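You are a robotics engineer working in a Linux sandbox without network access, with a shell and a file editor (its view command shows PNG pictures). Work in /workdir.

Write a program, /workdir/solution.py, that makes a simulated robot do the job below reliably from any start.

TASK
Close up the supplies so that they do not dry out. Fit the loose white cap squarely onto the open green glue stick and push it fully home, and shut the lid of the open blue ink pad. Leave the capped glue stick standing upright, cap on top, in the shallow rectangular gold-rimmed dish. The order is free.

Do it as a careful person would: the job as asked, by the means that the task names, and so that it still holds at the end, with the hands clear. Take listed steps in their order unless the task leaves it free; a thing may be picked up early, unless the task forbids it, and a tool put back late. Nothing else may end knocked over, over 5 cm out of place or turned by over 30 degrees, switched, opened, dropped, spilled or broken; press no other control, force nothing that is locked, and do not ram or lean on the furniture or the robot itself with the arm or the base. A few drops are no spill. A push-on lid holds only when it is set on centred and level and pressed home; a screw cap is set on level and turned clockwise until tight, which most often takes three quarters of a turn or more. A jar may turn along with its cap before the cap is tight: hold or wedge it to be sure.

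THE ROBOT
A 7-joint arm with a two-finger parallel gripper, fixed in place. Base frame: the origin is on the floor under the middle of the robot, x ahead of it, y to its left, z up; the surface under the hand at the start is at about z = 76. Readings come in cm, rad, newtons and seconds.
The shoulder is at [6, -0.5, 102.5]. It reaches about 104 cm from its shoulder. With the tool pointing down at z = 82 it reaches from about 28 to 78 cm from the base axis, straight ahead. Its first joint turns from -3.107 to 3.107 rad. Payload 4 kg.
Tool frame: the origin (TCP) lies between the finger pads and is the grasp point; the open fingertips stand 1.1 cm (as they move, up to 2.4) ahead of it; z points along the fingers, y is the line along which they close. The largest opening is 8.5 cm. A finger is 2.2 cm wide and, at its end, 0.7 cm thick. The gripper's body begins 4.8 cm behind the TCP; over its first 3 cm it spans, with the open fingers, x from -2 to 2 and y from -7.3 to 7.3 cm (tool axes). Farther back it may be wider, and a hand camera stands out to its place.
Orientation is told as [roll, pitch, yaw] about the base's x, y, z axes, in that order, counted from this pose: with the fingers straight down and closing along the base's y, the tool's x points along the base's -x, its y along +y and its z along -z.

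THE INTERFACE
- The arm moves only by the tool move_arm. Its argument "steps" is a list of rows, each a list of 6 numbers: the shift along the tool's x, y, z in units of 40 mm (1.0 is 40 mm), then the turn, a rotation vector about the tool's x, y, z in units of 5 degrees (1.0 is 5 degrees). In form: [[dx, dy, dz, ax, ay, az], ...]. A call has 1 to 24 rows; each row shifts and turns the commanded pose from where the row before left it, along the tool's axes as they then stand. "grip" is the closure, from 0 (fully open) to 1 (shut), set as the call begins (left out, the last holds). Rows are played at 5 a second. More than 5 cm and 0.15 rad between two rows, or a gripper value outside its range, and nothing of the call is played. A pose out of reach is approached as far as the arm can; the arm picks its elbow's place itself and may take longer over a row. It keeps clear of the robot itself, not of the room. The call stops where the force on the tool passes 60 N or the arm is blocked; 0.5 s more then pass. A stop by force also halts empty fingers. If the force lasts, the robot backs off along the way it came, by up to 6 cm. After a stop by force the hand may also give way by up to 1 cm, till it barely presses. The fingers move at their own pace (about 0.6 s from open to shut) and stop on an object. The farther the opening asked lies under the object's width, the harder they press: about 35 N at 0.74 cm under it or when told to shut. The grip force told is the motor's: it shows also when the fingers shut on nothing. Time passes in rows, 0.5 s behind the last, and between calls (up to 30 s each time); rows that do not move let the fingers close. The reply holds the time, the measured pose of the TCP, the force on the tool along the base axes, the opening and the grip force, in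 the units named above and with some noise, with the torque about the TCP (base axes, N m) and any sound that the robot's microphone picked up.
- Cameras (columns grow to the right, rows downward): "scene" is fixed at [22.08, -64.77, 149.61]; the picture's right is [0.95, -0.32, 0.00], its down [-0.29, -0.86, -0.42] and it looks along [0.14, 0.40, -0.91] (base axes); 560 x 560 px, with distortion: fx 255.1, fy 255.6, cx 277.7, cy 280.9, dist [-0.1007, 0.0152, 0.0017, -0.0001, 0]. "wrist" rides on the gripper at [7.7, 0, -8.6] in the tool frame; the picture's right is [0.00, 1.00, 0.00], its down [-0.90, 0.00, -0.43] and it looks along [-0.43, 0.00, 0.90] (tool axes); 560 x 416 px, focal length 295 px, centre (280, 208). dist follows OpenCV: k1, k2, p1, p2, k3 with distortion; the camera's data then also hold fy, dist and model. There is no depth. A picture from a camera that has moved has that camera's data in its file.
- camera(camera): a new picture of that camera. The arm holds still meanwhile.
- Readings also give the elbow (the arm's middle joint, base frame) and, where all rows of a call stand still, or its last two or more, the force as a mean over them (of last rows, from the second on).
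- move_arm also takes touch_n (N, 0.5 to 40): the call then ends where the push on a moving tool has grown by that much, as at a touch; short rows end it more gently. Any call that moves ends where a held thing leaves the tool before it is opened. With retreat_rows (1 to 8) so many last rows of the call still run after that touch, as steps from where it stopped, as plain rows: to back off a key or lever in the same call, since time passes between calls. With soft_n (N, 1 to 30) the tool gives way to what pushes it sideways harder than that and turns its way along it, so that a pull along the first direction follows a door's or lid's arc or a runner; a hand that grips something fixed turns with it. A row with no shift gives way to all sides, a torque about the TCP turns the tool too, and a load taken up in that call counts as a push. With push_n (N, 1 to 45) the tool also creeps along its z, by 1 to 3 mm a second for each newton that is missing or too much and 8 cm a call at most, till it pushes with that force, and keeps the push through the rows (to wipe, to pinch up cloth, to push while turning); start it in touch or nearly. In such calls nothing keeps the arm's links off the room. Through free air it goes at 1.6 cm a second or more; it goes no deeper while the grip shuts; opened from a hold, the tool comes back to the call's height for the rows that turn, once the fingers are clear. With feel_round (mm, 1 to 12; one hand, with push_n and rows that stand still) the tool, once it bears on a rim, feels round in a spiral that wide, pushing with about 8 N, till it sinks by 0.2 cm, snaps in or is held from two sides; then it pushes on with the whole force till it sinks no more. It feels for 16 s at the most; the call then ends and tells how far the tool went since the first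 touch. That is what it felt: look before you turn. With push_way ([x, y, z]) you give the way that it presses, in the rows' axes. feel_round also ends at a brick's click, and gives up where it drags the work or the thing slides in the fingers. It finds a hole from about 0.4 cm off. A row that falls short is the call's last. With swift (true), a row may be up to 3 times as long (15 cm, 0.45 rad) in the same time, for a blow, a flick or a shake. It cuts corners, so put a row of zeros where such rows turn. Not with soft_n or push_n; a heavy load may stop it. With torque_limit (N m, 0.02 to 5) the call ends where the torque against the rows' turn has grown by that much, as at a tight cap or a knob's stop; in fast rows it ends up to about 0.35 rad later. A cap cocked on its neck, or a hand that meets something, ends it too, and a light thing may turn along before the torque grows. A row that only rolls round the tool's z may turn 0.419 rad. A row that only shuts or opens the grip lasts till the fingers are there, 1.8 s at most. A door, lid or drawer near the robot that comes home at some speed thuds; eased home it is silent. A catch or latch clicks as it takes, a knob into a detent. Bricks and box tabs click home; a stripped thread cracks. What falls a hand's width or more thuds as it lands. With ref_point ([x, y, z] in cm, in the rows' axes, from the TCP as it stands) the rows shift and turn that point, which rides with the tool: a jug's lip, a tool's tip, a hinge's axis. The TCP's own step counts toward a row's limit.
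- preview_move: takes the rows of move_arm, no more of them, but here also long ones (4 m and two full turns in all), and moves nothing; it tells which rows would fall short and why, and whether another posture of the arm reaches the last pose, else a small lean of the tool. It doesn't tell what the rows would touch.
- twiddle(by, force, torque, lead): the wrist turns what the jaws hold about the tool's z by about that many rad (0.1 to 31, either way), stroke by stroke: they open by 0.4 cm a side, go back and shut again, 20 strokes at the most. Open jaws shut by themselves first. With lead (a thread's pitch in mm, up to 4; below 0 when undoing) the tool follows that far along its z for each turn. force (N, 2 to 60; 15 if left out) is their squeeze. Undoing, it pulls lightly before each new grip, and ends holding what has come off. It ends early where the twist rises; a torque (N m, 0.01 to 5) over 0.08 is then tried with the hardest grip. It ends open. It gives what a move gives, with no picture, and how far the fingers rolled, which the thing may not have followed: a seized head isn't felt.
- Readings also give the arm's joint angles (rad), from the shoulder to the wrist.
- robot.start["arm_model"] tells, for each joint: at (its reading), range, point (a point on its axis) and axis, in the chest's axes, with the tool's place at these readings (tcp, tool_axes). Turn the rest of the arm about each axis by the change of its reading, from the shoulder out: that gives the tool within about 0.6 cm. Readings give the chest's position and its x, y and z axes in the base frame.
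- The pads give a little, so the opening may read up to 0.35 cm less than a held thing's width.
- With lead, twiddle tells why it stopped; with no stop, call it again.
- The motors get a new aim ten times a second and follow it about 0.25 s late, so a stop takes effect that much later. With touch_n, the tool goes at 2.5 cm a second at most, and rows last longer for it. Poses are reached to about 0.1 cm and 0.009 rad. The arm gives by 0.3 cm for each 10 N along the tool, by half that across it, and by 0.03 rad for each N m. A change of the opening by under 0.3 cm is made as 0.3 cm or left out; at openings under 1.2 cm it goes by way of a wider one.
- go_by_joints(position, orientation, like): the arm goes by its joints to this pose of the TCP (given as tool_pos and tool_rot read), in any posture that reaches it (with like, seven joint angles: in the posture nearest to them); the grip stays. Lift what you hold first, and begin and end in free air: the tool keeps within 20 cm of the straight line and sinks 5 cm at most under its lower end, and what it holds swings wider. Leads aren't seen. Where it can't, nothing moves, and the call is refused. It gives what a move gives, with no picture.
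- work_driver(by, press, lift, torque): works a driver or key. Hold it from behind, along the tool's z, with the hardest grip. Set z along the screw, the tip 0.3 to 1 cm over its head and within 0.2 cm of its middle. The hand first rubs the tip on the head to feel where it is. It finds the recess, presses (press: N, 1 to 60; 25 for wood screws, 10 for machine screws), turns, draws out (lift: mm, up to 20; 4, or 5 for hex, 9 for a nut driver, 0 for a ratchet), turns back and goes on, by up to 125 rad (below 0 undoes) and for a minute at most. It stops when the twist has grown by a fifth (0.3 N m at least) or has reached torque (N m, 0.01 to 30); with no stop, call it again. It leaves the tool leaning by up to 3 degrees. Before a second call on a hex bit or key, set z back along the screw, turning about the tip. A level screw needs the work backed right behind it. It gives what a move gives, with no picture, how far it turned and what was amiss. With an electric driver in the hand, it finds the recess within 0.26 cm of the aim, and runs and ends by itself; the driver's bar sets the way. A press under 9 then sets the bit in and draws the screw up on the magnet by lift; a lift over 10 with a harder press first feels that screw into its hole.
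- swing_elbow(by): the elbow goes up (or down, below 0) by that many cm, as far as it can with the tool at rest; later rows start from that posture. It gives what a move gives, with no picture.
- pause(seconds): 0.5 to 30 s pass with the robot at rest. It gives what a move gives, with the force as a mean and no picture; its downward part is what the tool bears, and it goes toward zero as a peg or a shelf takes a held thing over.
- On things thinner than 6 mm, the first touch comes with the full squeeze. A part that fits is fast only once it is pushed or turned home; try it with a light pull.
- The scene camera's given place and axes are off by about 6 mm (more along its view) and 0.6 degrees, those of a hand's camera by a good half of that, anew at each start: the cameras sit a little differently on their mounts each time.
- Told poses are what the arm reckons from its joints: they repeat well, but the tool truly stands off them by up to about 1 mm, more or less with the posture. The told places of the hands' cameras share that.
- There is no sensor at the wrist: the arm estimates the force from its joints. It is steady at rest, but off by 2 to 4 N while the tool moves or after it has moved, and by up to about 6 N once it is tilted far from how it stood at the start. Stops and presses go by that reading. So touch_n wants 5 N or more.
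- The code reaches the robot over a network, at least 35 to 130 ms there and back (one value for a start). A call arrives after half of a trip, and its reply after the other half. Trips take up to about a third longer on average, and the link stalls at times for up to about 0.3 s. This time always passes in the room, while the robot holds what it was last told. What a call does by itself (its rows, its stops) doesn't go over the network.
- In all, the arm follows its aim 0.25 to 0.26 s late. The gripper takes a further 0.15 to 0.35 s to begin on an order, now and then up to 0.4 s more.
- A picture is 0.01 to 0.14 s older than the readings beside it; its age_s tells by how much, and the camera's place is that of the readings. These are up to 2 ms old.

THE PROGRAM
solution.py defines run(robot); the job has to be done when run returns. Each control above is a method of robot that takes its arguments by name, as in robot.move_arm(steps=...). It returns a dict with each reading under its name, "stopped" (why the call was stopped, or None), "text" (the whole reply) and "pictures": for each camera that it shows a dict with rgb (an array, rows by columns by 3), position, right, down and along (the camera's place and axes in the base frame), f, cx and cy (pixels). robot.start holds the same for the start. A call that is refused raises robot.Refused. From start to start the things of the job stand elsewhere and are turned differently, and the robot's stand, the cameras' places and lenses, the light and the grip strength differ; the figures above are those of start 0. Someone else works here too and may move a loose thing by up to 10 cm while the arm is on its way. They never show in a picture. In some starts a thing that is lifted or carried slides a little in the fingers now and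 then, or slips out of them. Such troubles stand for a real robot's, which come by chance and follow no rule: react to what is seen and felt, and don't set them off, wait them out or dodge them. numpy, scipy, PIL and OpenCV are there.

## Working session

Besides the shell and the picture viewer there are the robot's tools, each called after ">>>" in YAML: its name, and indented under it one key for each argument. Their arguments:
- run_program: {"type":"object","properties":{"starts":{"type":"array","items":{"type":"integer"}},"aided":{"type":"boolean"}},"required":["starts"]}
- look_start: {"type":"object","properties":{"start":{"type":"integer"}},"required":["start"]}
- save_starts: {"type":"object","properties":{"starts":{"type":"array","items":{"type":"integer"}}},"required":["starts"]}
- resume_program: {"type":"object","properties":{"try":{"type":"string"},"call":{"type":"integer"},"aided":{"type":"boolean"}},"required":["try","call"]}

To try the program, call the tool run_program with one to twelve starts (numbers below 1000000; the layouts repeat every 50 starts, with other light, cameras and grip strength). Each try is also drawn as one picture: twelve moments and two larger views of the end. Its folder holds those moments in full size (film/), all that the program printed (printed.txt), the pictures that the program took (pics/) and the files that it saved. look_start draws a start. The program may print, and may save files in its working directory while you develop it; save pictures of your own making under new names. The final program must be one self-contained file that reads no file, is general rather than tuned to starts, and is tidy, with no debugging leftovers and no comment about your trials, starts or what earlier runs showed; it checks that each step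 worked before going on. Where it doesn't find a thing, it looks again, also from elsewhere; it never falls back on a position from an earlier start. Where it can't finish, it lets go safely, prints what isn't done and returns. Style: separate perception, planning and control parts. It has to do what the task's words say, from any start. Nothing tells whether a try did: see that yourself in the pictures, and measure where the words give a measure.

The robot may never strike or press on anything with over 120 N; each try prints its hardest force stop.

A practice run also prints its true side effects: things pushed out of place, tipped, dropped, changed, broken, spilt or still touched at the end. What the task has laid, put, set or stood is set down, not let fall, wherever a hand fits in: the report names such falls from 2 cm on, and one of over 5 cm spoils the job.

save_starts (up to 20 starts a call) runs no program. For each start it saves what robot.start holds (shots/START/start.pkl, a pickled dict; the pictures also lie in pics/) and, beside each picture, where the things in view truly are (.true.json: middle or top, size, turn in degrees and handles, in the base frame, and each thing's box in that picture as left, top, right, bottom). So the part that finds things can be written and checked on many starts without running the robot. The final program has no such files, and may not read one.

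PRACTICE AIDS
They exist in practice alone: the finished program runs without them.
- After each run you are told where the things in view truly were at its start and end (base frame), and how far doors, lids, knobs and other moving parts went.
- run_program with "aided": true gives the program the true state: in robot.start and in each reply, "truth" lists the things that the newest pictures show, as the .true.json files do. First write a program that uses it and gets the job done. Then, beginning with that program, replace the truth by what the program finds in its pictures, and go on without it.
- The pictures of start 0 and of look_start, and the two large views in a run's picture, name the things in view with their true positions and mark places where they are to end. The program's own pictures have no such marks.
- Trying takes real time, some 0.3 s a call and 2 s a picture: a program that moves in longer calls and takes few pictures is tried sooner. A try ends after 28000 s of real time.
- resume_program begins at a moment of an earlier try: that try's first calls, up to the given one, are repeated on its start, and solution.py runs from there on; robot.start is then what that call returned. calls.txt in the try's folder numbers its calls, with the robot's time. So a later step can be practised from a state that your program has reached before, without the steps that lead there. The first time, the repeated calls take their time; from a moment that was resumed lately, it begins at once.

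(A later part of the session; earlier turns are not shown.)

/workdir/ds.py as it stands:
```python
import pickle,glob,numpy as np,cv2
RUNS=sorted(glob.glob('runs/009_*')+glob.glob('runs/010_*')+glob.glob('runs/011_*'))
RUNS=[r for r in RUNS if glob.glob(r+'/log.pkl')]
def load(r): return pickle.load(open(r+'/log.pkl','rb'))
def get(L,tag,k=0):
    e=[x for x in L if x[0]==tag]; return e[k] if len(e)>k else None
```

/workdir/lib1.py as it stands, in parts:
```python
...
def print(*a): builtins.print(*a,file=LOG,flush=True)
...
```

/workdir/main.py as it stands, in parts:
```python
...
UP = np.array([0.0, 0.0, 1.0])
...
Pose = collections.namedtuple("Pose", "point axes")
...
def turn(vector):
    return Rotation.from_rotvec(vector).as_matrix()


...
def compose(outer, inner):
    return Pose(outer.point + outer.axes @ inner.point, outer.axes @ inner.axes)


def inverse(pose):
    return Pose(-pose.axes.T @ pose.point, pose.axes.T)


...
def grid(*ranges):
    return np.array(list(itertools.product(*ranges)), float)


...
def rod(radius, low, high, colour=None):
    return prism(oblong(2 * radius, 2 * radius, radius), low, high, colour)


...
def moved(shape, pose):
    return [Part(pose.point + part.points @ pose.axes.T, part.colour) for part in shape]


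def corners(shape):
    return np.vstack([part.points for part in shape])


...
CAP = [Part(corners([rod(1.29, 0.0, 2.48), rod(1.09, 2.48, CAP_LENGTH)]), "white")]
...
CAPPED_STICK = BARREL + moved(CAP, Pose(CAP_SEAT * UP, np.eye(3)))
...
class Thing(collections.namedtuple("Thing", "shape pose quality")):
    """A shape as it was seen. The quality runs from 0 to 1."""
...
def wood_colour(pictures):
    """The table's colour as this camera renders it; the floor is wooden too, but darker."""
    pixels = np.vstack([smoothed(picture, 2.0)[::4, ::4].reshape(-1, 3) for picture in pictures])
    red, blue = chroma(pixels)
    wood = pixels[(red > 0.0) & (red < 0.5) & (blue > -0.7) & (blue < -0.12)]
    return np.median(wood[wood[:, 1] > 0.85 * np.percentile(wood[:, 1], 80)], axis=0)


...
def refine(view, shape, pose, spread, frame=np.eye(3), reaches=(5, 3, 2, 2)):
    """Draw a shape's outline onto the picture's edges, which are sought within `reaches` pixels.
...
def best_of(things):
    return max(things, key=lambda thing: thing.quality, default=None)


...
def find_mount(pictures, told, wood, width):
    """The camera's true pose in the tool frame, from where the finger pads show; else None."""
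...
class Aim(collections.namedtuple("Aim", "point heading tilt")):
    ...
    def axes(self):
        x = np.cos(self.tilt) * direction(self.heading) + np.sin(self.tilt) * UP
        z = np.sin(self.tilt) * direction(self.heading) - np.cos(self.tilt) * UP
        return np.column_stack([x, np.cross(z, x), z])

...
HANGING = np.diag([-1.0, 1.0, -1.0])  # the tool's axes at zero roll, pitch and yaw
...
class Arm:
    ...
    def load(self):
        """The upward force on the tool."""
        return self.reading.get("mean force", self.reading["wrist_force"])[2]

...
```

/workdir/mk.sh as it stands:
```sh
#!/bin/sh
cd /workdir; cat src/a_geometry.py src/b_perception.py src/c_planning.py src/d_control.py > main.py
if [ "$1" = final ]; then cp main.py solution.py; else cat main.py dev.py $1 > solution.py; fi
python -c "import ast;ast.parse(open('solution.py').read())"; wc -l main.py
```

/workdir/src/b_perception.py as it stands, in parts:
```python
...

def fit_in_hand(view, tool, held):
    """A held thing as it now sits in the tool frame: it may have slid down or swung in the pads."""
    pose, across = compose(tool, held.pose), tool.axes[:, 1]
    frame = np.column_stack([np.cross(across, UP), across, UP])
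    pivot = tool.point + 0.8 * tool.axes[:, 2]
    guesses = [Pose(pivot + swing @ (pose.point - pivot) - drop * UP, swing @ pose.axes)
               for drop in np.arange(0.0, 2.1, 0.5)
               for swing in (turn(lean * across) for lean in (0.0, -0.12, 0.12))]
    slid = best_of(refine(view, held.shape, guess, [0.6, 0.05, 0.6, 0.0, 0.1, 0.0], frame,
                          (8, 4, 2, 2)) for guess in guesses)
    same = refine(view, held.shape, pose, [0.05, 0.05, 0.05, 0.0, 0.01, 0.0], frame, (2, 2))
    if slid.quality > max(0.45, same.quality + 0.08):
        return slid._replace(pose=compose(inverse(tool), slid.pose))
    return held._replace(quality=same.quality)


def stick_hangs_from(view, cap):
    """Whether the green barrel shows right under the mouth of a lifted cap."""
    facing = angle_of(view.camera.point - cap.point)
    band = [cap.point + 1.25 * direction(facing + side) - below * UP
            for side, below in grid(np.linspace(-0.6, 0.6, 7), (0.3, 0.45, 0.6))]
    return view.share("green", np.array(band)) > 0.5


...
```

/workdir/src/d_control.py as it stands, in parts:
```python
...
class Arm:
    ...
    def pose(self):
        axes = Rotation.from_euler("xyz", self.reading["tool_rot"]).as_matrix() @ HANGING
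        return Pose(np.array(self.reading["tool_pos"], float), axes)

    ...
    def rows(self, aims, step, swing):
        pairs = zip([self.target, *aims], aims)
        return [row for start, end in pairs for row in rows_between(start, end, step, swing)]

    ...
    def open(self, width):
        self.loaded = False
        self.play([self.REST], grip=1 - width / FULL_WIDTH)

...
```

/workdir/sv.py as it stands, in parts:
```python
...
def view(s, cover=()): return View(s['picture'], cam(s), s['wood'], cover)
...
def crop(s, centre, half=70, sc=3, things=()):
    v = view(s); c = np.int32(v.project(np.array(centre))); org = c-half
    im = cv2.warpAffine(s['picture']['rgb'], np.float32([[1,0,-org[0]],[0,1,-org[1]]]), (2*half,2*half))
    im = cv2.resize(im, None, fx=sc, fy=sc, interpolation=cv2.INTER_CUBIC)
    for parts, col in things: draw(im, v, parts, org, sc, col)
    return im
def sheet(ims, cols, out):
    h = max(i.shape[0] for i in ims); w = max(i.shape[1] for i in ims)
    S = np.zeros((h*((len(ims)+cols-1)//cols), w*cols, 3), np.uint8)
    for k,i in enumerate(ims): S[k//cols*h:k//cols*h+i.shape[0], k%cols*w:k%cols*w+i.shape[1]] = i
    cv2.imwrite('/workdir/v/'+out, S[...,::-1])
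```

```bash
cd /workdir; cat > x.py <<'EOF'
from ds import *
import sys
from main import *
np.set_printoptions(suppress=True,precision=2)
def tool_of(r): return Pose(np.array(r['tool_pos'],float), Rotation.from_euler('xyz',r['tool_rot']).as_matrix()@HANGING)
L=load(RUNS[-1]); print([e[0] for e in L]); print(L[5][3]['glue stick cap'])
for r in RUNS:
    L=load(r); line=r[5:].ljust(12)
    for name,tags in (('glue stick cap',None),('glue stick',None)):
        ref=None
        for e in L:
            if len(e)<4 or not isinstance(e[2],dict) or name not in e[3]: continue
            T=tool_of(e[2]); t=e[3][name]; loc=(np.array(t['centre'])-T.point)@T.axes
            if abs(e[2]['width']-2.6)<.4 and np.linalg.norm(loc)<3.5:
                line+=' %s%s/%d'%(name[-3:],loc[[0,2]].round(1),t['tilt'])
    print(line)
EOF
OMP_NUM_THREADS=1 python x.py
```

```text
['start', 'survey', 'survey dish', 'dish look', 'dish close', 'survey near', 'cap high', 'cap mid', 'cap low', 'cap at', 'cap held', 'cap up', 'over stick', 'rim', 'on', 'snapped', 'pull', 'staging', 'released', 'stick far', 'stick near', 'stick at', 'stick held', 'stick up', 'carry', 'carry', 'carry', 'above dish', 'touch', 'let go', 'back', 'done', 'pad', 'pad above', 'pad behind', 'pad shut', 'end']
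{'name': 'glue stick cap', 'centre': [61.0, 18.0, 77.3], 'size': [2.7, 2.6, 2.7], 'yaw': 180.0, 'tilt': 0, 'foot_top_z': [76.0, 78.7]}
009_start1  
009_start2  
009_start3   cap[-0.1  1.6]/0 cap[-0.   1.6]/0 cap[-0.1  1.6]/0 cap[-0.2  1.7]/0 cap[-0.   1.6]/0 cap[-0.1  1.6]/0 cap[-0.1  1.7]/0 cap[-0.1  1.6]/0 cap[ 2.  -1.9]/0 cap[ 2.  -1.9]/0 cap[ 2.  -1.9]/4 cap[ 1.9 -2. ]/6 cap[ 1.9 -2. ]/8 cap[ 1.9 -2. ]/7 cap[ 2.  -1.9]/7 ick[-0.7  0.8]/0 ick[-0.7  0.8]/0 ick[-0.6  0.8]/4 ick[-0.9  0.6]/6 ick[-0.9  0.7]/8 ick[-0.9  0.7]/7 ick[-0.9  0.7]/7
009_start4  
010_start1   cap[-0.   1.5]/0 cap[-0.1  1.6]/0 cap[-0.   1.6]/0 cap[-0.1  1.6]/0 cap[-0.1  1.6]/0 cap[-0.1  1.5]/0 cap[-0.1  1.5]/0 cap[-0.   1.6]/0 cap[ 1.6 -1.2]/1 cap[ 0.8 -0.7]/1 cap[ 0.9 -0.7]/1 cap[ 0.9 -0.7]/1 cap[ 0.8 -0.7]/1 cap[ 0.8 -0.7]/1 cap[ 0.8 -0.7]/1 ick[-1.5  0.9]/1 ick[-2.3  1.5]/1 ick[-2.3  1.5]/1 ick[-2.3  1.5]/1 ick[-2.3  1.5]/1 ick[-2.3  1.5]/1 ick[-2.2  1.5]/1
010_start11  cap[-0.   1.5]/0 cap[-0.   1.5]/0 cap[-0.1  1.5]/0 cap[-0.   1.6]/0 cap[0.  1.5]/0 cap[0.  1.5]/0 cap[-0.   1.5]/0 cap[-0.1  1.5]/0 cap[ 1.7 -1.1]/1 cap[ 1.7 -1.1]/1 cap[ 1.6 -1.1]/1 cap[ 1.6 -1.2]/0 cap[ 1.7 -1.1]/0 cap[ 1.7 -1. ]/0 cap[ 1.6 -1.1]/0 ick[-1.4  1.1]/1 ick[-1.4  1.1]/1 ick[-1.5  1. ]/0 ick[-1.5  1.2]/0 ick[-1.4  1. ]/0 ick[-1.5  1.1]/0 ick[-1.5  1.1]/0
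010_start2   cap[0.  1.5]/0 cap[-0.   1.5]/0 cap[0.  1.4]/0 cap[0.  1.5]/0 cap[-0.   1.5]/0 cap[0.  1.5]/0 cap[0.1 1.5]/0 cap[0.  1.5]/0 cap[ 1.7 -1.2]/0 cap[ 1.6 -1.2]/0 cap[ 1.6 -1.2]/1 cap[ 1.7 -1.2]/1 cap[ 1.6 -1.2]/1 cap[ 1.6 -1.2]/1 cap[ 1.6 -1.2]/1 ick[-1.5  1. ]/0 ick[-1.5  1.1]/0 ick[-1.5  1. ]/1 ick[-1.5  1. ]/0 ick[-1.6  1. ]/1 ick[-1.5  1. ]/1 ick[-1.5  1. ]/0
010_start29  cap[-0.   1.5]/0 cap[-0.   1.5]/0
010_start4   cap[-0.   1.5]/0 cap[0.1 1.5]/0 cap[0.  1.5]/0 cap[0.  1.6]/0 cap[-0.   1.5]/0 cap[0.1 1.5]/0 cap[0.1 1.6]/0 cap[0.1 1.5]/0 cap[ 1.7 -1.2]/1 cap[ 1.7 -1.1]/1 cap[ 1.6 -1.1]/1 cap[ 1.7 -1.2]/1 cap[ 1.7 -1.1]/1 cap[ 1.7 -1.2]/1 cap[ 1.7 -1.1]/1 ick[-1.4  1. ]/1 ick[-1.5  1. ]/1 ick[-1.5  1. ]/1 ick[-1.4  1. ]/1 ick[-1.4  1. ]/1 ick[-1.5  1. ]/1 ick[-1.5  1. ]/1
010_start5   cap[-0.1  1.5]/0 cap[-0.1  1.5]/0 cap[-0.   1.5]/1 cap[-0.1  1.5]/0 cap[-0.   1.5]/0 cap[-0.   1.5]/0 cap[-0.   1.5]/0 cap[-0.   1.4]/0 cap[ 1.7 -1.1]/0 cap[ 1.6 -1.1]/1 cap[ 1.7 -1.1]/0 cap[ 1.6 -1.1]/0 cap[ 1.7 -1.1]/0 cap[ 1.7 -1.1]/0 cap[ 1.7 -1. ]/0 ick[-1.4  1.1]/0 ick[-1.6  1.1]/1 ick[-1.5  1.1]/0 ick[-1.5  1.1]/0 ick[-1.5  1.1]/0 ick[-1.5  1.1]/0 ick[-1.5  1.1]/0
011_start15  cap[-0.   1.5]/0 cap[0.  1.6]/0 cap[0.  1.6]/0 cap[0.  1.5]/0 cap[-0.   1.6]/0 cap[-0.   1.6]/0 cap[0.  1.5]/0 cap[0.1 1.5]/0 cap[ 1.6 -1. ]/1 cap[ 1.6 -1. ]/1 cap[ 1.6 -1. ]/1 cap[ 1.6 -1. ]/1 cap[ 1.6 -1. ]/1 cap[ 1.5 -1. ]/1 cap[ 1.6 -1. ]/1 ick[-1.5  1.2]/1 ick[-1.5  1.2]/1 ick[-1.5  1.2]/1 ick[-1.6  1.2]/1 ick[-1.6  1.2]/1 ick[-1.6  1.2]/1 ick[-1.5  1.2]/0
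011_start21  cap[-0.1  1.4]/0 cap[0.  1.5]/0 cap[0.  1.5]/0 cap[-0.   1.5]/0 cap[0.  1.5]/0 cap[-0.   1.5]/0 cap[-0.1  1.6]/0 cap[-0.   1.4]/0 cap[ 1.7 -1.1]/0 cap[ 1.7 -1.1]/0 cap[ 1.6 -1.2]/3 cap[ 1.6 -1.2]/3 cap[ 1.5 -1.2]/3 cap[ 1.6 -1.2]/3 cap[ 1.7 -1.2]/3 ick[-1.4  1. ]/0 ick[-1.4  1.1]/0 ick[-1.6  0.8]/3 ick[-1.6  0.7]/3 ick[-1.7  0.8]/3 ick[-1.7  0.9]/3 ick[-1.6  0.8]/3
011_start25  cap[-0.   1.5]/0 cap[-0.   1.5]/0 cap[0.  1.5]/0 cap[-0.   1.5]/0 cap[-0.   1.5]/0 cap[0.  1.4]/0 cap[-0.   1.4]/0 cap[-0.1  1.5]/0 cap[ 1.6 -1.3]/1 cap[ 1.6 -1.2]/1 cap[ 1.6 -1.2]/1 cap[ 1.7 -1.2]/1 cap[ 1.7 -1.3]/1 cap[ 1.6 -1.3]/1 cap[ 1.5 -1.4]/0 ick[-1.4  1. ]/1 ick[-1.5  0.9]/1 ick[-1.5  1. ]/1 ick[-1.5  0.9]/1 ick[-1.5  0.9]/1 ick[-1.5  0.9]/1 ick[-1.6  0.8]/0
011_start40  cap[-0.1  1.5]/0 cap[-0.1  1.6]/0 cap[-0.1  1.6]/0 cap[-0.   1.5]/0 cap[-0.1  1.5]/0 cap[-0.1  1.5]/0 cap[-0.   1.4]/0 cap[-0.1  1.5]/0 cap[ 1.6 -1.1]/1 cap[ 1.6 -1.1]/1 cap[ 1.6 -1.1]/1 cap[ 1.6 -1.1]/1 cap[ 1.6 -1.1]/1 cap[ 1.6 -1.1]/1 cap[ 1.6 -1.1]/1 ick[-1.5  1. ]/1 ick[-1.5  1.1]/1 ick[-1.6  1. ]/1 ick[-1.5  1.1]/1 ick[-1.5  1. ]/1 ick[-1.5  1.1]/1 ick[-1.5  1. ]/1
011_start41  cap[0.  1.5]/0 cap[-0.   1.6]/0 cap[0.  1.5]/0 cap[-0.   1.5]/0 cap[-0.   1.4]/7 cap[0.  1.4]/2 cap[-0.   1.4]/2 cap[-0.   1.4]/2 cap[ 1.7 -1.2]/0 cap[ 1.7 -1.2]/0 cap[ 1.6 -1.2]/0 cap[ 1.6 -1.2]/0 cap[ 1.7 -1.2]/0 cap[ 1.6 -1.2]/0 cap[ 1.6 -1.1]/0 ick[-1.5  1.1]/0 ick[-1.5  1. ]/0 ick[-1.5  0.9]/0 ick[-1.5  1. ]/0 ick[-1.5  1. ]/0 ick[-1.5  1. ]/0 ick[-1.5  1. ]/0
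011_start6   cap[-0.1  1.6]/0 cap[-0.1  1.6]/0 cap[-0.1  1.6]/0 cap[-0.1  1.6]/0 cap[-0.1  1.6]/0 cap[-0.1  1.6]/0 cap[-0.1  1.5]/0 cap[-0.1  1.6]/0 cap[ 1.6 -1.2]/0 cap[ 1.5 -1.2]/0 cap[ 1.6 -1.3]/0 cap[ 1.6 -1.2]/0 cap[ 1.5 -1.2]/0 cap[ 1.5 -1.2]/0 cap[ 1.6 -1.2]/0 ick[-1.6  0.9]/0 ick[-1.6  1. ]/0 ick[-1.5  0.9]/0 ick[-1.6  1. ]/0 ick[-1.6  1. ]/0 ick[-1.6  0.9]/0 ick[-1.6  1. ]/0
011_start7   cap[0.1 1.5]/0 cap[0.1 1.5]/0 cap[0.  1.5]/0 cap[0.  1.5]/0 cap[0.1 1.5]/0 cap[0.  1.5]/0 cap[0.1 1.5]/0 cap[0.  1.5]/0 cap[ 1.7 -1.1]/0 cap[ 1.7 -1.1]/0 cap[ 1.6 -1.1]/0 cap[ 1.7 -1. ]/0 cap[ 1.6 -1.1]/0 cap[ 1.7 -1.1]/0 cap[ 1.6 -1.1]/0 ick[-1.5  1. ]/0 ick[-1.5  1.1]/0 ick[-1.5  1.1]/0 ick[-1.5  1.1]/0 ick[-1.5  1.1]/0 ick[-1.5  1.2]/0 ick[-1.5  1.1]/0
011_start79  cap[-0.1  1.5]/0 cap[-0.1  1.5]/0 cap[-0.1  1.5]/0 cap[-0.1  1.5]/0 cap[-0.1  1.5]/0 cap[-0.1  1.5]/1 cap[-0.1  1.5]/1 cap[-0.   1.5]/1 cap[ 1.6 -1.2]/0 cap[ 1.6 -1.3]/0 cap[ 1.5 -1.2]/0 cap[ 1.6 -1.3]/0 cap[ 1.5 -1.3]/0 cap[ 1.5 -1.3]/0 cap[ 1.5 -1.3]/0 ick[-1.5  0.9]/0 ick[-1.6  0.9]/0 ick[-1.6  0.9]/0 ick[-1.5  0.9]/0 ick[-1.7  0.9]/0 ick[-1.6  0.9]/0 ick[-1.6  0.9]/0
011_start8   cap[0.  1.4]/0 cap[0.  1.5]/0 cap[0.  1.3]/0 cap[-0.   1.4]/0 cap[-0.   1.3]/0 cap[0.  1.3]/0 cap[0.1 1.4]/0 cap[0.  1.3]/0 cap[ 1.6 -1.2]/0 cap[ 0.4 -0.6]/6 cap[ 0.4 -0.6]/6 cap[ 0.3 -0.6]/6 cap[ 0.3 -0.8]/9 cap[ 0.2 -0.7]/9 cap[ 0.2 -0.7]/9 ick[-1.5  1. ]/0 ick[-2.5  1.9]/6 ick[-2.5  1.9]/6 ick[-2.6  2. ]/6 ick[-2.5  2. ]/9 ick[-2.5  2. ]/9 ick[-2.5  2. ]/9
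011_start9   cap[0.  1.5]/1 cap[0.1 1.6]/1 cap[-0.   1.5]/0 cap[0.  1.5]/0 cap[-0.   1.5]/0 cap[-0.   1.4]/0 cap[-0.   1.4]/0 cap[-0.   1.5]/0 cap[ 1.7 -1.1]/1 cap[ 1.6 -1. ]/1 cap[ 1.7 -1.1]/1 cap[ 1.6 -1.1]/1 cap[ 1.6 -1.1]/0 cap[ 1.6 -1.2]/0 cap[ 1.6 -1.1]/0 ick[-1.5  1. ]/0 ick[-1.5  1.1]/0 ick[-1.5  1. ]/1 ick[-1.5  1.1]/1 ick[-1.5  1.1]/0 ick[-1.5  1. ]/0 ick[-1.5  1.1]/0
```

```bash
cd /workdir; cat > mkhand.py <<'EOF'
# dataset of in-hand pictures
from ds import *
from sv import Pose, Rotation, HANGING, compose, inverse, UP, np, pickle, load as sload, CAP, CAPPED_STICK, find_mount, wood_colour, turn
def tool_of(r): return Pose(np.array(r['tool_pos'],float), Rotation.from_euler('xyz',r['tool_rot']).as_matrix()@HANGING)
out=[]
for r in RUNS:
    L=load(r)
    if get(L,'cap up') is None: continue
    st=L[0]; p=st[1]
    if 'rgb' not in p: p=p['wrist']
    told=compose(inverse(tool_of(st[2])),Pose(np.array(p['position']),np.column_stack([p['right'],p['down'],p['along']])))
    es=[e for e in L if e[0].startswith('survey')]
    W=wood_colour([e[1] for e in es]); m=find_mount([e[1] for e in es[:2]],told,W,8.53)
    if m is None: print('no mount',r); continue
    for tag,tags,name,kind,h in (('cap at',('cap up','over stick','rim','on','snapped','pull'),'glue stick cap','cap',1.35),('stick at',('stick up','carry','above dish','touch'),'glue stick','stick',4.15)):
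        a=get(L,tag)
        if a is None: continue
        g=np.array(a[3][name]['centre']); g[2]=76; held=compose(inverse(tool_of(a[2])),Pose(g,np.eye(3))); held=Pose(held.point*[1,0,1],held.axes)
        for e in L:
            if e[0] in tags and abs(e[2]['width']-2.6)<.4:
                out.append(dict(run=r[5:],tag=e[0],picture=e[1],tool=tuple(tool_of(e[2])),mount=tuple(m),wood=W,kind=kind,held=tuple(held),true=e[3][name],h=h,width=e[2]['width']))
S=sload('013')
for k in (11,12,13):
    s=S[k]; out.append(dict(run='013',tag='s%d'%k,picture=s['picture'],tool=s['tool'],mount=s['mount'],wood=s['wood'],kind='cap',held=S[11]['held'][1],true=s['truth']['glue stick cap'],h=1.35,width=s['width']))
print(len(out)); pickle.dump(out,open('hand.pkl','wb'))
EOF
OMP_NUM_THREADS=1 timeout 500 python -u mkhand.py
```

```text
196
```

```bash
cd /workdir; cat > th.py <<'EOF'
from sv import *
np.set_printoptions(suppress=True,precision=2)
D=pickle.load(open('hand.pkl','rb'))
def fih(view, tool, held, disc):
    across = tool.axes[:, 1]
    pads = Pose(tool.point + 0.8 * tool.axes[:, 2], np.column_stack([np.cross(across, UP), across, UP]))
    parts = held.shape
    if disc:
        top = corners(held.shape)[:,2].max(); parts = parts + [rod(disc, top-0.01, top+0.01, 'white')]
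    shape = moved(moved(parts, held.pose), compose(inverse(pads), tool))
    guesses = [Pose(pads.point - drop * UP, turn(lean * across) @ pads.axes)
               for drop in np.arange(0.0, 2.1, 0.5) for lean in (0.0, -0.12, 0.12)]
    fits = [refine(view, shape, guess, [0.06, 0.05, 0.4, 0.0, 0.05, 0.0], pads.axes, (6, 4, 2, 2)) for guess in guesses]
    slid = best_of(f for f in fits if f.pose.point[2] < pads.point[2] + 0.3)
    same = refine(view, shape, pads, [0.04, 0.05, 0.04, 0.0, 0.008, 0.0], pads.axes, (2, 2))
    back = lambda f: compose(compose(f.pose, inverse(pads)), compose(tool, held.pose))
    return same.quality, slid.quality if slid else 0, back(slid) if slid else back(same)
kind=sys.argv[1]; disc=float(sys.argv[2]); shape=CAP if kind=='cap' else CAPPED_STICK
rng=np.random.default_rng(0); rows=[]
for d in D:
    if d['kind']!=kind: continue
    tool=Pose(*d['tool']); v=view(d); t=d['true']; c=np.array(t['centre'])+[0,0,.05]
    for fake in (0,1):
        held=Pose(*d['held'])
        if fake:
            P=compose(tool,held); piv=tool.point+.8*tool.axes[:,2]; sw=turn(rng.uniform(-.12,.12)*tool.axes[:,1])
            held=compose(inverse(tool),Pose(piv+sw@(P.point-piv)+rng.uniform(.3,1.3)*UP,sw@P.axes))
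        same,slid,p=fih(v,tool,Thing(shape,held,1),disc)
        e=p.point+d['h']*p.axes[:,2]-c; tl=np.degrees(np.arccos(min(1,p.axes[2,2])))
        P=compose(tool,held); e0=P.point+d['h']*P.axes[:,2]-c
        rows.append((fake,same,slid,np.linalg.norm(e),tl-t['tilt'],np.linalg.norm(e0),t['tilt']))
        bad=(slid>same+.08 and (np.linalg.norm(e)>.35 or abs(tl-t['tilt'])>4)) or (slid<=same+.08 and (np.linalg.norm(e0)>.35 or t['tilt']>3))
        if bad: print(d['run'],d['tag'],fake,'same %.2f slid %.2f'%(same,slid),e,'tilt %.1f/%d'%(tl,t['tilt']),e0)
R=np.array(rows)
for f in (0,1):
    r=R[(R[:,0]==f)]
    if f==0: r=r[(r[:,5]<.3)&(r[:,6]<2)]
    print(f,len(r),'same',np.percentile(r[:,1],[0,10,50,90,100]),'gain',np.percentile(r[:,2]-r[:,1],[0,10,50,90,100]),'err',np.percentile(r[:,3],[50,90,100]),'tilt',np.percentile(abs(r[:,4]),[50,90,100]))
EOF
export OMP_NUM_THREADS=1; (timeout 550 python -u th.py cap 0 > o1.txt &  timeout 550 python -u th.py cap 1.1 > o2.txt; wait); tail -n 25 o1.txt; echo; tail -n 25 o2.txt
```

```text
011_start15 snapped 1 same 0.10 slid 0.56 [-0.09 -0.04 -0.2 ] tilt 5.8/0 [-0.   -0.08  0.91]
011_start15 pull 1 same 0.11 slid 0.54 [-0.12  0.04 -0.22] tilt 5.2/0 [-0.06  0.02  0.83]
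011_start21 cap up 1 same 0.16 slid 0.66 [-0.14  0.07 -0.17] tilt 7.1/0 [-0.01 -0.03  1.17]
011_start21 rim 1 same 0.14 slid 0.63 [-0.12  0.04 -0.2 ] tilt 10.2/0 [ 0.03 -0.07  1.17]
011_start25 cap up 1 same 0.10 slid 0.68 [-0.14 -0.03 -0.19] tilt 8.3/0 [0.01 0.   1.02]
011_start25 over stick 1 same 0.08 slid 0.49 [-0.1  -0.12 -0.19] tilt 4.9/0 [-0.08 -0.12  0.37]
011_start25 rim 1 same 0.12 slid 0.54 [-0.11 -0.17 -0.29] tilt 9.1/0 [ 0.04 -0.12  1.04]
011_start25 on 1 same 0.13 slid 0.60 [-0.1  -0.11 -0.25] tilt 5.3/0 [-0.09 -0.11  0.66]
011_start25 snapped 1 same 0.15 slid 0.61 [-0.15 -0.08 -0.3 ] tilt 6.1/0 [-0.1  -0.06  1.01]
011_start25 pull 1 same 0.14 slid 0.61 [-0.16 -0.03 -0.27] tilt 5.3/0 [-0.17 -0.04  0.86]
011_start41 on 0 same 0.59 slid 0.59 [ 0.05 -0.03  0.02] tilt 1.8/7 [ 0.06 -0.02 -0.18]
011_start41 on 1 same 0.10 slid 0.59 [ 0.06 -0.04  0.03] tilt 1.1/7 [-0.01  0.01  0.41]
011_start6 pull 1 same 0.13 slid 0.65 [-0.03  0.12 -0.25] tilt 4.8/0 [0.08 0.07 1.05]
011_start7 over stick 1 same 0.10 slid 0.49 [-0.11  0.03 -0.18] tilt 4.9/0 [-0.02  0.03  1.03]
011_start79 over stick 1 same 0.11 slid 0.49 [-0.02  0.06 -0.06] tilt 4.5/0 [0.02 0.06 0.62]
011_start79 rim 1 same 0.20 slid 0.45 [-0.08  0.03 -0.12] tilt 6.8/0 [ 0.02 -0.    1.13]
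011_start79 on 1 same 0.15 slid 0.57 [-0.12  0.05 -0.06] tilt 5.3/0 [-0.    0.02  0.5 ]
011_start8 cap up 1 same 0.11 slid 0.65 [-0.21  0.02 -0.21] tilt 5.4/0 [-0.1   0.03  1.3 ]
011_start8 rim 1 same 0.10 slid 0.53 [-0.15 -0.04 -0.23] tilt 10.0/0 [0.06 0.01 1.  ]
011_start8 on 1 same 0.15 slid 0.60 [-0.14  0.01 -0.27] tilt 8.2/0 [0.01 0.04 1.1 ]
011_start8 snapped 1 same 0.14 slid 0.62 [-0.15 -0.08 -0.28] tilt 9.3/0 [ 0.04 -0.04  0.87]
011_start8 pull 1 same 0.11 slid 0.58 [-0.16 -0.01 -0.15] tilt 6.1/0 [-0.03  0.02  0.45]
011_start9 over stick 1 same 0.31 slid 0.66 [-0.04 -0.09 -0.09] tilt 4.6/0 [ 0.04 -0.05  0.28]
0 97 same [0.41 0.48 0.58 0.67 0.7 ] gain [-0.02 -0.01  0.01  0.02  0.05] err [0.12 0.17 2.75] tilt [ 1.76  3.35 10.12]
1 100 same [0.04 0.07 0.13 0.26 0.45] gain [0.21 0.3  0.47 0.53 0.59] err [0.16 0.26 0.35] tilt [ 3.58  6.5  10.17]

011_start21 pull 0 same 0.47 slid 0.56 [ 0.21 -0.18  0.27] tilt 7.2/0 [ 0.05 -0.01  0.01]
011_start21 pull 1 same 0.22 slid 0.58 [ 0.23 -0.19  0.29] tilt 7.6/0 [-0.    0.03  1.29]
011_start25 cap up 1 same 0.14 slid 0.57 [0.3  0.07 0.35] tilt 7.3/0 [0.01 0.   1.02]
011_start25 rim 1 same 0.14 slid 0.48 [ 0.33 -0.06  0.24] tilt 7.6/0 [ 0.04 -0.12  1.04]
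011_start25 snapped 1 same 0.17 slid 0.59 [0.27 0.02 0.23] tilt 7.7/0 [-0.1  -0.06  1.01]
011_start40 cap up 1 same 0.38 slid 0.60 [ 0.18 -0.13  0.25] tilt 7.4/0 [-0.01  0.    0.27]
011_start41 cap up 1 same 0.11 slid 0.57 [ 0.2  -0.19  0.33] tilt 8.0/0 [ 0.11 -0.05  0.84]
011_start41 pull 1 same 0.18 slid 0.53 [ 0.2  -0.15  0.27] tilt 6.1/2 [ 0.08 -0.03  0.7 ]
011_start6 cap up 1 same 0.11 slid 0.58 [ 0.16 -0.15  0.21] tilt 7.3/0 [-0.01  0.03  0.64]
011_start6 on 0 same 0.41 slid 0.51 [ 0.23 -0.06  0.11] tilt 6.5/0 [ 0.08  0.02 -0.13]
011_start6 on 1 same 0.11 slid 0.52 [ 0.28 -0.07  0.19] tilt 7.0/0 [0.09 0.02 0.76]
011_start6 snapped 1 same 0.26 slid 0.51 [ 0.25 -0.09  0.16] tilt 6.8/0 [ 0.12 -0.02  0.3 ]
011_start6 pull 0 same 0.43 slid 0.54 [ 0.25 -0.01  0.08] tilt 6.5/0 [ 0.1   0.07 -0.16]
011_start6 pull 1 same 0.20 slid 0.56 [ 0.3  -0.04  0.18] tilt 7.0/0 [0.08 0.07 1.05]
011_start7 cap up 1 same 0.14 slid 0.53 [0.19 0.03 0.26] tilt 8.0/0 [-0.13 -0.03  1.07]
011_start7 over stick 1 same 0.16 slid 0.48 [0.28 0.07 0.27] tilt 8.0/0 [-0.02  0.03  1.03]
011_start7 snapped 1 same 0.12 slid 0.50 [0.31 0.08 0.27] tilt 7.8/0 [-0.02  0.03  0.9 ]
011_start8 cap up 1 same 0.18 slid 0.54 [0.2  0.12 0.26] tilt 7.6/0 [-0.1   0.03  1.3 ]
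011_start8 rim 1 same 0.16 slid 0.43 [-0.14 -0.03 -0.24] tilt 10.7/0 [0.06 0.01 1.  ]
011_start8 on 1 same 0.19 slid 0.53 [0.3  0.08 0.23] tilt 7.5/0 [0.01 0.04 1.1 ]
011_start8 snapped 1 same 0.16 slid 0.53 [ 0.26 -0.01  0.17] tilt 7.1/0 [ 0.04 -0.04  0.87]
011_start8 pull 1 same 0.09 slid 0.50 [0.17 0.04 0.21] tilt 6.4/0 [-0.03  0.02  0.45]
011_start9 cap up 1 same 0.16 slid 0.62 [0.16 0.02 0.23] tilt 7.7/1 [-0.18 -0.09  0.87]
0 97 same [0.3  0.35 0.41 0.47 0.53] gain [0.01 0.03 0.06 0.09 0.16] err [0.1  0.24 2.6 ] tilt [ 2.12  6.08 13.86]
1 100 same [0.06 0.09 0.14 0.24 0.38] gain [0.19 0.23 0.36 0.43 0.48] err [0.18 0.39 1.27] tilt [ 2.85  7.73 13.16]
```

```bash
cd /workdir; sed -i 's/for lean in (0.0, -0.12, 0.12)\]/for lean in ((0.0,) if held.shape is CAP else (0.0, -0.12, 0.12))]/; s/\[0.06, 0.05, 0.4, 0.0, 0.05, 0.0\]/[0.06, 0.05, 0.4, 0.0, 0.01 if held.shape is CAP else 0.08, 0.0]/; s/same+.08/same+TH/g; s/^kind=sys.argv\[1\]/TH=float(sys.argv[3]); kind=sys.argv[1]/; s/rng.uniform(-.12,.12)/rng.uniform(-.12,.12)*(.3 if kind=="cap" else 1)/' th.py; export OMP_NUM_THREADS=1; (timeout 550 python -u th.py cap 0 .13 > o1.txt &  timeout 550 python -u th.py stick 0 .08 > o2.txt; wait); tail -n 12 o1.txt; echo; tail -n 25 o2.txt
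```

```text
011_start41 on 0 same 0.59 slid 0.58 [ 0.08 -0.04  0.05] tilt 0.6/7 [ 0.06 -0.02 -0.18]
011_start41 on 1 same 0.11 slid 0.56 [ 0.1  -0.07  0.08] tilt 0.8/7 [ 0.04 -0.01  0.41]
0 97 same [0.41 0.48 0.58 0.67 0.7 ] gain [-0.04 -0.01  0.    0.01  0.03] err [0.08 0.13 0.17] tilt [0.28 0.53 1.  ]
1 100 same [0.04 0.07 0.12 0.21 0.47] gain [0.07 0.33 0.46 0.53 0.56] err [0.08 0.14 0.19] tilt [0.88 1.75 6.18]

009_start3 carry 0 same 0.03 slid 0.19 [ 0.26  0.15 -3.58] tilt 5.3/4 [ 0.07 -0.02 -0.04]
009_start3 carry 1 same 0.03 slid 0.12 [ 0.15  0.08 -2.77] tilt 6.8/4 [0.04 0.02 0.32]
009_start3 carry 0 same 0.03 slid 0.12 [ 0.45 -0.17 -3.95] tilt 9.5/6 [ 0.21 -0.25  0.01]
009_start3 carry 1 same 0.03 slid 0.04 [ 0.22 -0.36  0.27] tilt 6.6/6 [ 0.23 -0.28  1.2 ]
009_start3 carry 0 same 0.03 slid 0.03 [ 0.35 -0.24 -1.57] tilt 7.5/8 [ 0.3  -0.28  0.07]
009_start3 carry 1 same 0.01 slid 0.04 [ 0.39 -0.58 -0.37] tilt 11.9/8 [ 0.3  -0.29  1.09]
009_start3 above dish 0 same 0.03 slid 0.04 [ 0.27 -0.24 -1.31] tilt 7.4/7 [ 0.23 -0.27  0.04]
009_start3 above dish 1 same 0.00 slid 0.04 [ 0.17 -0.32 -0.73] tilt 8.1/7 [ 0.23 -0.27  1.27]
009_start3 touch 0 same 0.03 slid 0.05 [ 0.41 -0.29 -2.5 ] tilt 14.0/7 [ 0.21 -0.28  0.04]
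009_start3 touch 1 same 0.02 slid 0.06 [ 0.36 -0.28 -2.85] tilt 12.7/7 [ 0.22 -0.32  0.32]
011_start21 carry 1 same 0.34 slid 0.65 [ 0.01 -0.49 -0.03] tilt 2.3/3 [ 0.04 -0.49  1.26]
011_start21 touch 1 same 0.24 slid 0.65 [ 0.07 -0.38 -0.16] tilt 2.5/3 [ 0.07 -0.4   1.13]
011_start25 touch 1 same 0.35 slid 0.63 [-0.07 -0.08 -0.42] tilt 1.3/0 [ 0.17 -0.19  1.27]
011_start8 touch 0 same 0.21 slid 0.99 [-0.21  0.18 -0.24] tilt 5.7/9 [-0.21  0.16  1.36]
0 74 same [0.22 0.67 0.8  0.88 0.96] gain [-0.04 -0.01  0.01  0.16  0.64] err [0.1  0.17 0.22] tilt [0.44 0.85 1.66]
1 96 same [0.   0.17 0.32 0.47 0.58] gain [0.01 0.31 0.47 0.67 0.77] err [0.09 0.29 2.89] tilt [0.51 1.   5.69]
```

```bash
cd /workdir; cat > x.py <<'EOF'
from sv import *
D=pickle.load(open('hand.pkl','rb'))
ims=[]
for d in D:
    if d['run']=='009_start3' and d['kind']=='stick':
        print(d['tag'],d['picture']['rgb'].shape); tool=Pose(*d['tool']); P=compose(tool,Pose(*d['held']))
        ims.append(crop(d,P.point+6*UP,100,2,[(moved(CAPPED_STICK,P),(255,0,0))]))
sheet(ims,3,'a.png')
EOF
python x.py
```

```text
stick up (416, 560, 3)
carry (416, 560, 3)
carry (416, 560, 3)
carry (416, 560, 3)
above dish (416, 560, 3)
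touch (416, 560, 3)
```

View /workdir/v/a.png

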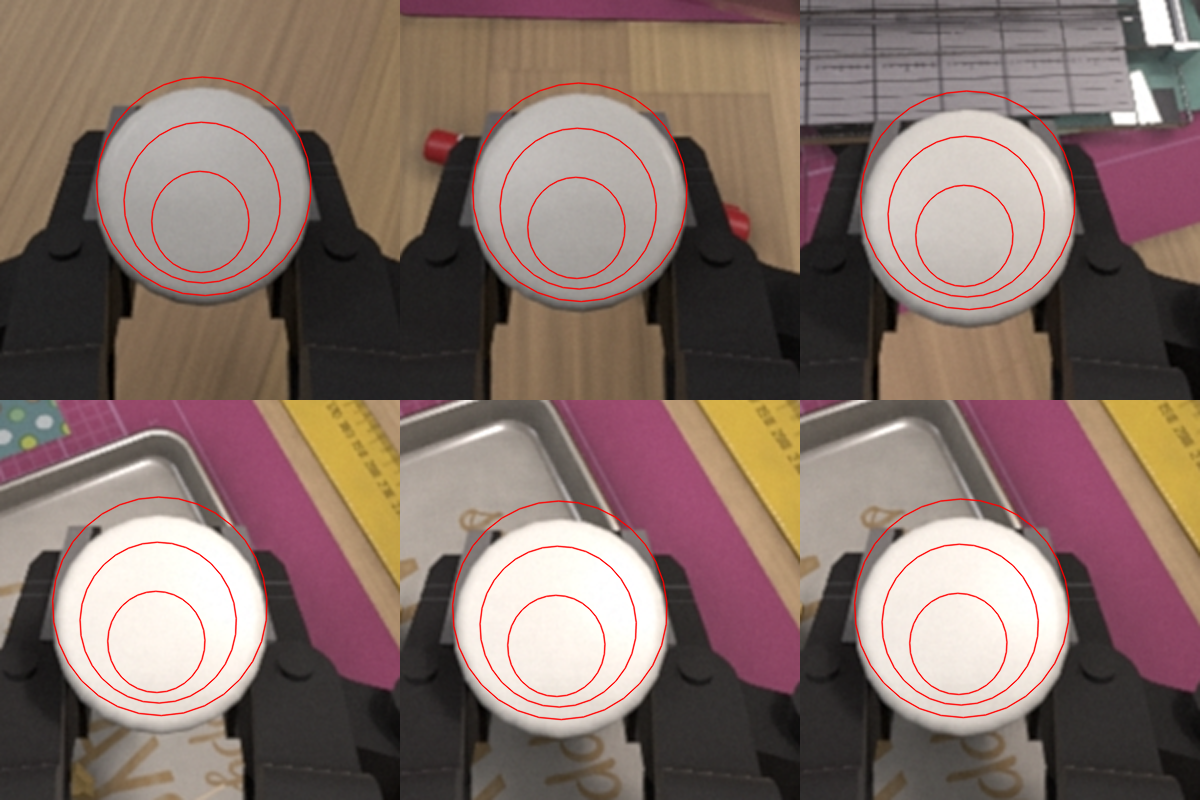

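```bash
cd /workdir; python - <<'EOF'
import re
p='src/b_perception.py'; s=open(p).read()
a=s.index('def fit_in_hand'); b=s.index('def stick_hangs_from')
s=s[:a]+'''def fit_in_hand(view, tool, held):
    """A held thing as it now sits in the tool frame: it may have slid down or swung in the pads."""
    across = tool.axes[:, 1]
    pads = Pose(tool.point + 0.8 * tool.axes[:, 2],
                np.column_stack([np.cross(across, UP), across, UP]))
    inner = compose(inverse(pads), compose(tool, held.pose))
    shape = moved(held.shape, inner)
    swing = 0.01 if held.shape is CAP else 0.08  # the cap is too short to show a small swing
    fits = [refine(view, shape, Pose(pads.point - drop * UP, turn(lean * across) @ pads.axes),
                   [0.08, 0.05, 0.4, 0.0, swing, 0.0], pads.axes, (9, 5, 2, 2))
            for drop, lean in grid(np.arange(0.0, 2.1, 0.5), (0.0, -1.5 * swing, 1.5 * swing))]
    slid = best_of(thing for thing in fits if thing.pose.point[2] < pads.point[2] + 0.4)
    same = refine(view, shape, pads, [0.04, 0.05, 0.04, 0.0, 0.008, 0.0], pads.axes, (2, 2))
    if slid and slid.quality > max(0.4, same.quality + 0.12):
        return Thing(held.shape, compose(inverse(tool), compose(slid.pose, inner)), slid.quality)
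    return held._replace(quality=same.quality)


'''+s[b:]
open(p,'w').write(s)
EOF
./mk.sh
cat > th.py <<'EOF'
from sv import *
np.set_printoptions(suppress=True,precision=2)
D=pickle.load(open('hand.pkl','rb'))
kind=sys.argv[1]; shape=CAP if kind=='cap' else CAPPED_STICK
rng=np.random.default_rng(0); rows=[]
for d in D:
    if d['kind']!=kind: continue
    tool=Pose(*d['tool']); v=view(d); t=d['true']; c=np.array(t['centre'])+[0,0,.05]
    for fake in (0,1):
        held=Pose(*d['held'])
        if fake:
            P=compose(tool,held); piv=tool.point+.8*tool.axes[:,2]; sw=turn(rng.uniform(-.12,.12)*(.3 if kind=='cap' else 1)*tool.axes[:,1])
            held=compose(inverse(tool),Pose(piv+sw@(P.point-piv)+rng.uniform(.3,1.3)*UP,sw@P.axes))
        h=fit_in_hand(v,tool,Thing(shape,held,1)); p=compose(tool,h.pose)
        e=p.point+d['h']*p.axes[:,2]-c; tl=np.degrees(np.arccos(min(1,p.axes[2,2])))
        rows.append((fake,h.pose is not held,np.linalg.norm(e),tl-t['tilt']))
        if np.linalg.norm(e)>.35 or abs(tl-t['tilt'])>3: print(d['run'],d['tag'],fake,h.pose is not held,'q %.2f'%h.quality,e,'tilt %.1f/%d'%(tl,t['tilt']))
R=np.array(rows,float)
for f in (0,1):
    r=R[(R[:,0]==f)]; print(f,len(r),'changed',r[:,1].sum(),'err',np.percentile(r[:,2],[50,90,100]),'tilt',np.percentile(abs(r[:,3]),[50,90,100]))
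EOF
export OMP_NUM_THREADS=1; (timeout 550 python -u th.py cap > o1.txt &  timeout 550 python -u th.py stick > o2.txt; wait); tail -n 12 o1.txt; echo; tail -n 25 o2.txt
```

```text
1324 main.py
010_start11 over stick 1 True q 0.58 [ 0.01  0.02 -0.17] tilt 3.2/0
011_start41 on 0 False q 0.59 [ 0.06 -0.02 -0.18] tilt 0.4/7
011_start41 on 1 True q 0.57 [ 0.09 -0.07  0.08] tilt 0.1/7
0 100 changed 0.0 err [0.13 0.21 0.28] tilt [0.21 0.56 6.59]
1 100 changed 99.0 err [0.1  0.16 0.26] tilt [1.12 2.33 6.94]

009_start3 carry 1 False q 0.03 [ 0.23 -0.28  1.2 ] tilt 9.0/6
009_start3 carry 0 False q 0.03 [ 0.3  -0.28  0.07] tilt 8.2/8
009_start3 carry 1 False q 0.01 [ 0.3  -0.29  1.09] tilt 8.9/8
009_start3 above dish 0 False q 0.03 [ 0.23 -0.27  0.04] tilt 8.4/7
009_start3 above dish 1 False q 0.00 [ 0.23 -0.27  1.27] tilt 8.7/7
009_start3 touch 0 False q 0.03 [ 0.21 -0.28  0.04] tilt 8.1/7
009_start3 touch 1 False q 0.02 [ 0.22 -0.32  0.32] tilt 10.8/7
011_start21 carry 1 True q 0.66 [ 0.01 -0.5  -0.05] tilt 2.3/3
011_start21 touch 1 True q 0.65 [ 0.06 -0.37 -0.17] tilt 2.4/3
011_start8 carry 0 True q 0.99 [-0.25  0.07 -0.32] tilt 5.4/9
011_start8 carry 1 True q 0.97 [-0.16  0.03 -0.31] tilt 6.5/9
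011_start8 above dish 1 True q 1.00 [-0.17  0.12 -0.24] tilt 5.9/9
0 96 changed 25.0 err [0.09 0.2  0.41] tilt [0.44 0.92 3.61]
1 96 changed 91.0 err [0.09 0.25 1.32] tilt [0.55 0.98 3.84]
```

>>> run_program:
  starts: [3]
  aided: true

```text
start 3: the program ran to its end; ended at 869 s after 382 calls; force stops 0; side effects: glue stick/cap is still touched; picture: runs/014_start3/film.png
truly, at the start (base frame, cm): glue stick middle [45.1, -16.5, 80.1], turned -149.0 degrees; blue ink pad lid middle [64.6, -41.5, 80.5], turned to 110.1 degrees (shut 0.0, open 150.0); gold-rimmed dish middle [35.2, -85.9, 77.1], turned 135.0 degrees; glue stick cap middle [55.9, -30.4, 77.3], turned 135.0 degrees
truly, at the end (base frame, cm): glue stick middle [45.1, -16.5, 80.1], turned -149.0 degrees; blue ink pad lid middle [68.8, -37.4, 77.6], turned to -0.0 degrees (shut 0.0, open 150.0); gold-rimmed dish middle [35.2, -85.9, 77.1], turned 135.0 degrees; glue stick cap middle [52.0, -36.1, 84.7], turned 142.0 degrees; red marker middle [48.8, -44.4, 76.8], turned 121.0 degrees; red marker cap middle [44.2, -47.0, 76.8], turned 121.0 degrees; blue ink pad middle [68.7, -37.5, 76.7], turned 135.0 degrees; brown chipboard tag middle [33.9, -42.4, 76.1], turned 142.0 degrees; gold button middle [52.7, -57.7, 77.4], turned -38.0 degrees; gold button middle [51.1, -57.6, 76.8], turned -157.0 degrees; clear charm box middle [50.0, -59.1, 77.6], turned 123.0 degrees; gold button middle [50.0, -59.4, 76.8], turned -123.0 degrees; gold button middle [46.8, -59.0, 76.8], turned -106.0 degrees; gold button middle [51.1, -59.9, 77.1], turned -55.0 degrees; white chipboard tag middle [26.9, -35.4, 76.1], turned 126.0 degrees; pencil middle [33.9, -59.4, 76.4],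 turned -137.0 degrees
truly, parts that move: blue ink pad lid turns from 0 (shut) to 150 (open) degrees: 110.1 at the start, -0 to 110.1 on the way, -0 at the end; red ink pad lid turns from 0 (shut) to 150 (open) degrees: -0 at the start, -0 to -0 on the way, -0 at the end; trimmer rail turns from 0 (shut) to 100 (open) degrees: -0 at the start, -0 to -0 on the way, -0 at the end
Setback: the cap has slid too far in the fingers to be pressed.
Setback: the cap finds no firm footing.
Setback: the cap finds no firm footing.
Setback: the cap finds no firm footing.
Setback: the cap finds no firm footing.
Setback: the cap finds no firm footing.
Setback: the cap finds no firm footing.
Setback: the cap finds no firm footing.
Setback: the cap finds no firm footing.
Setback: the cap finds no firm footing.
Setback: the cap finds no firm footing.
Setback: the cap finds no firm footing.
Setback: the cap finds no firm footing.
Setback: the cap finds no firm footing.
Setback: the cap finds no firm footing.
Setback: the cap finds no firm footing.
Not done: the cap is not home; the glue stick does not stand in the dish.
t=869 calls=382 pics=136 cpu=266
```

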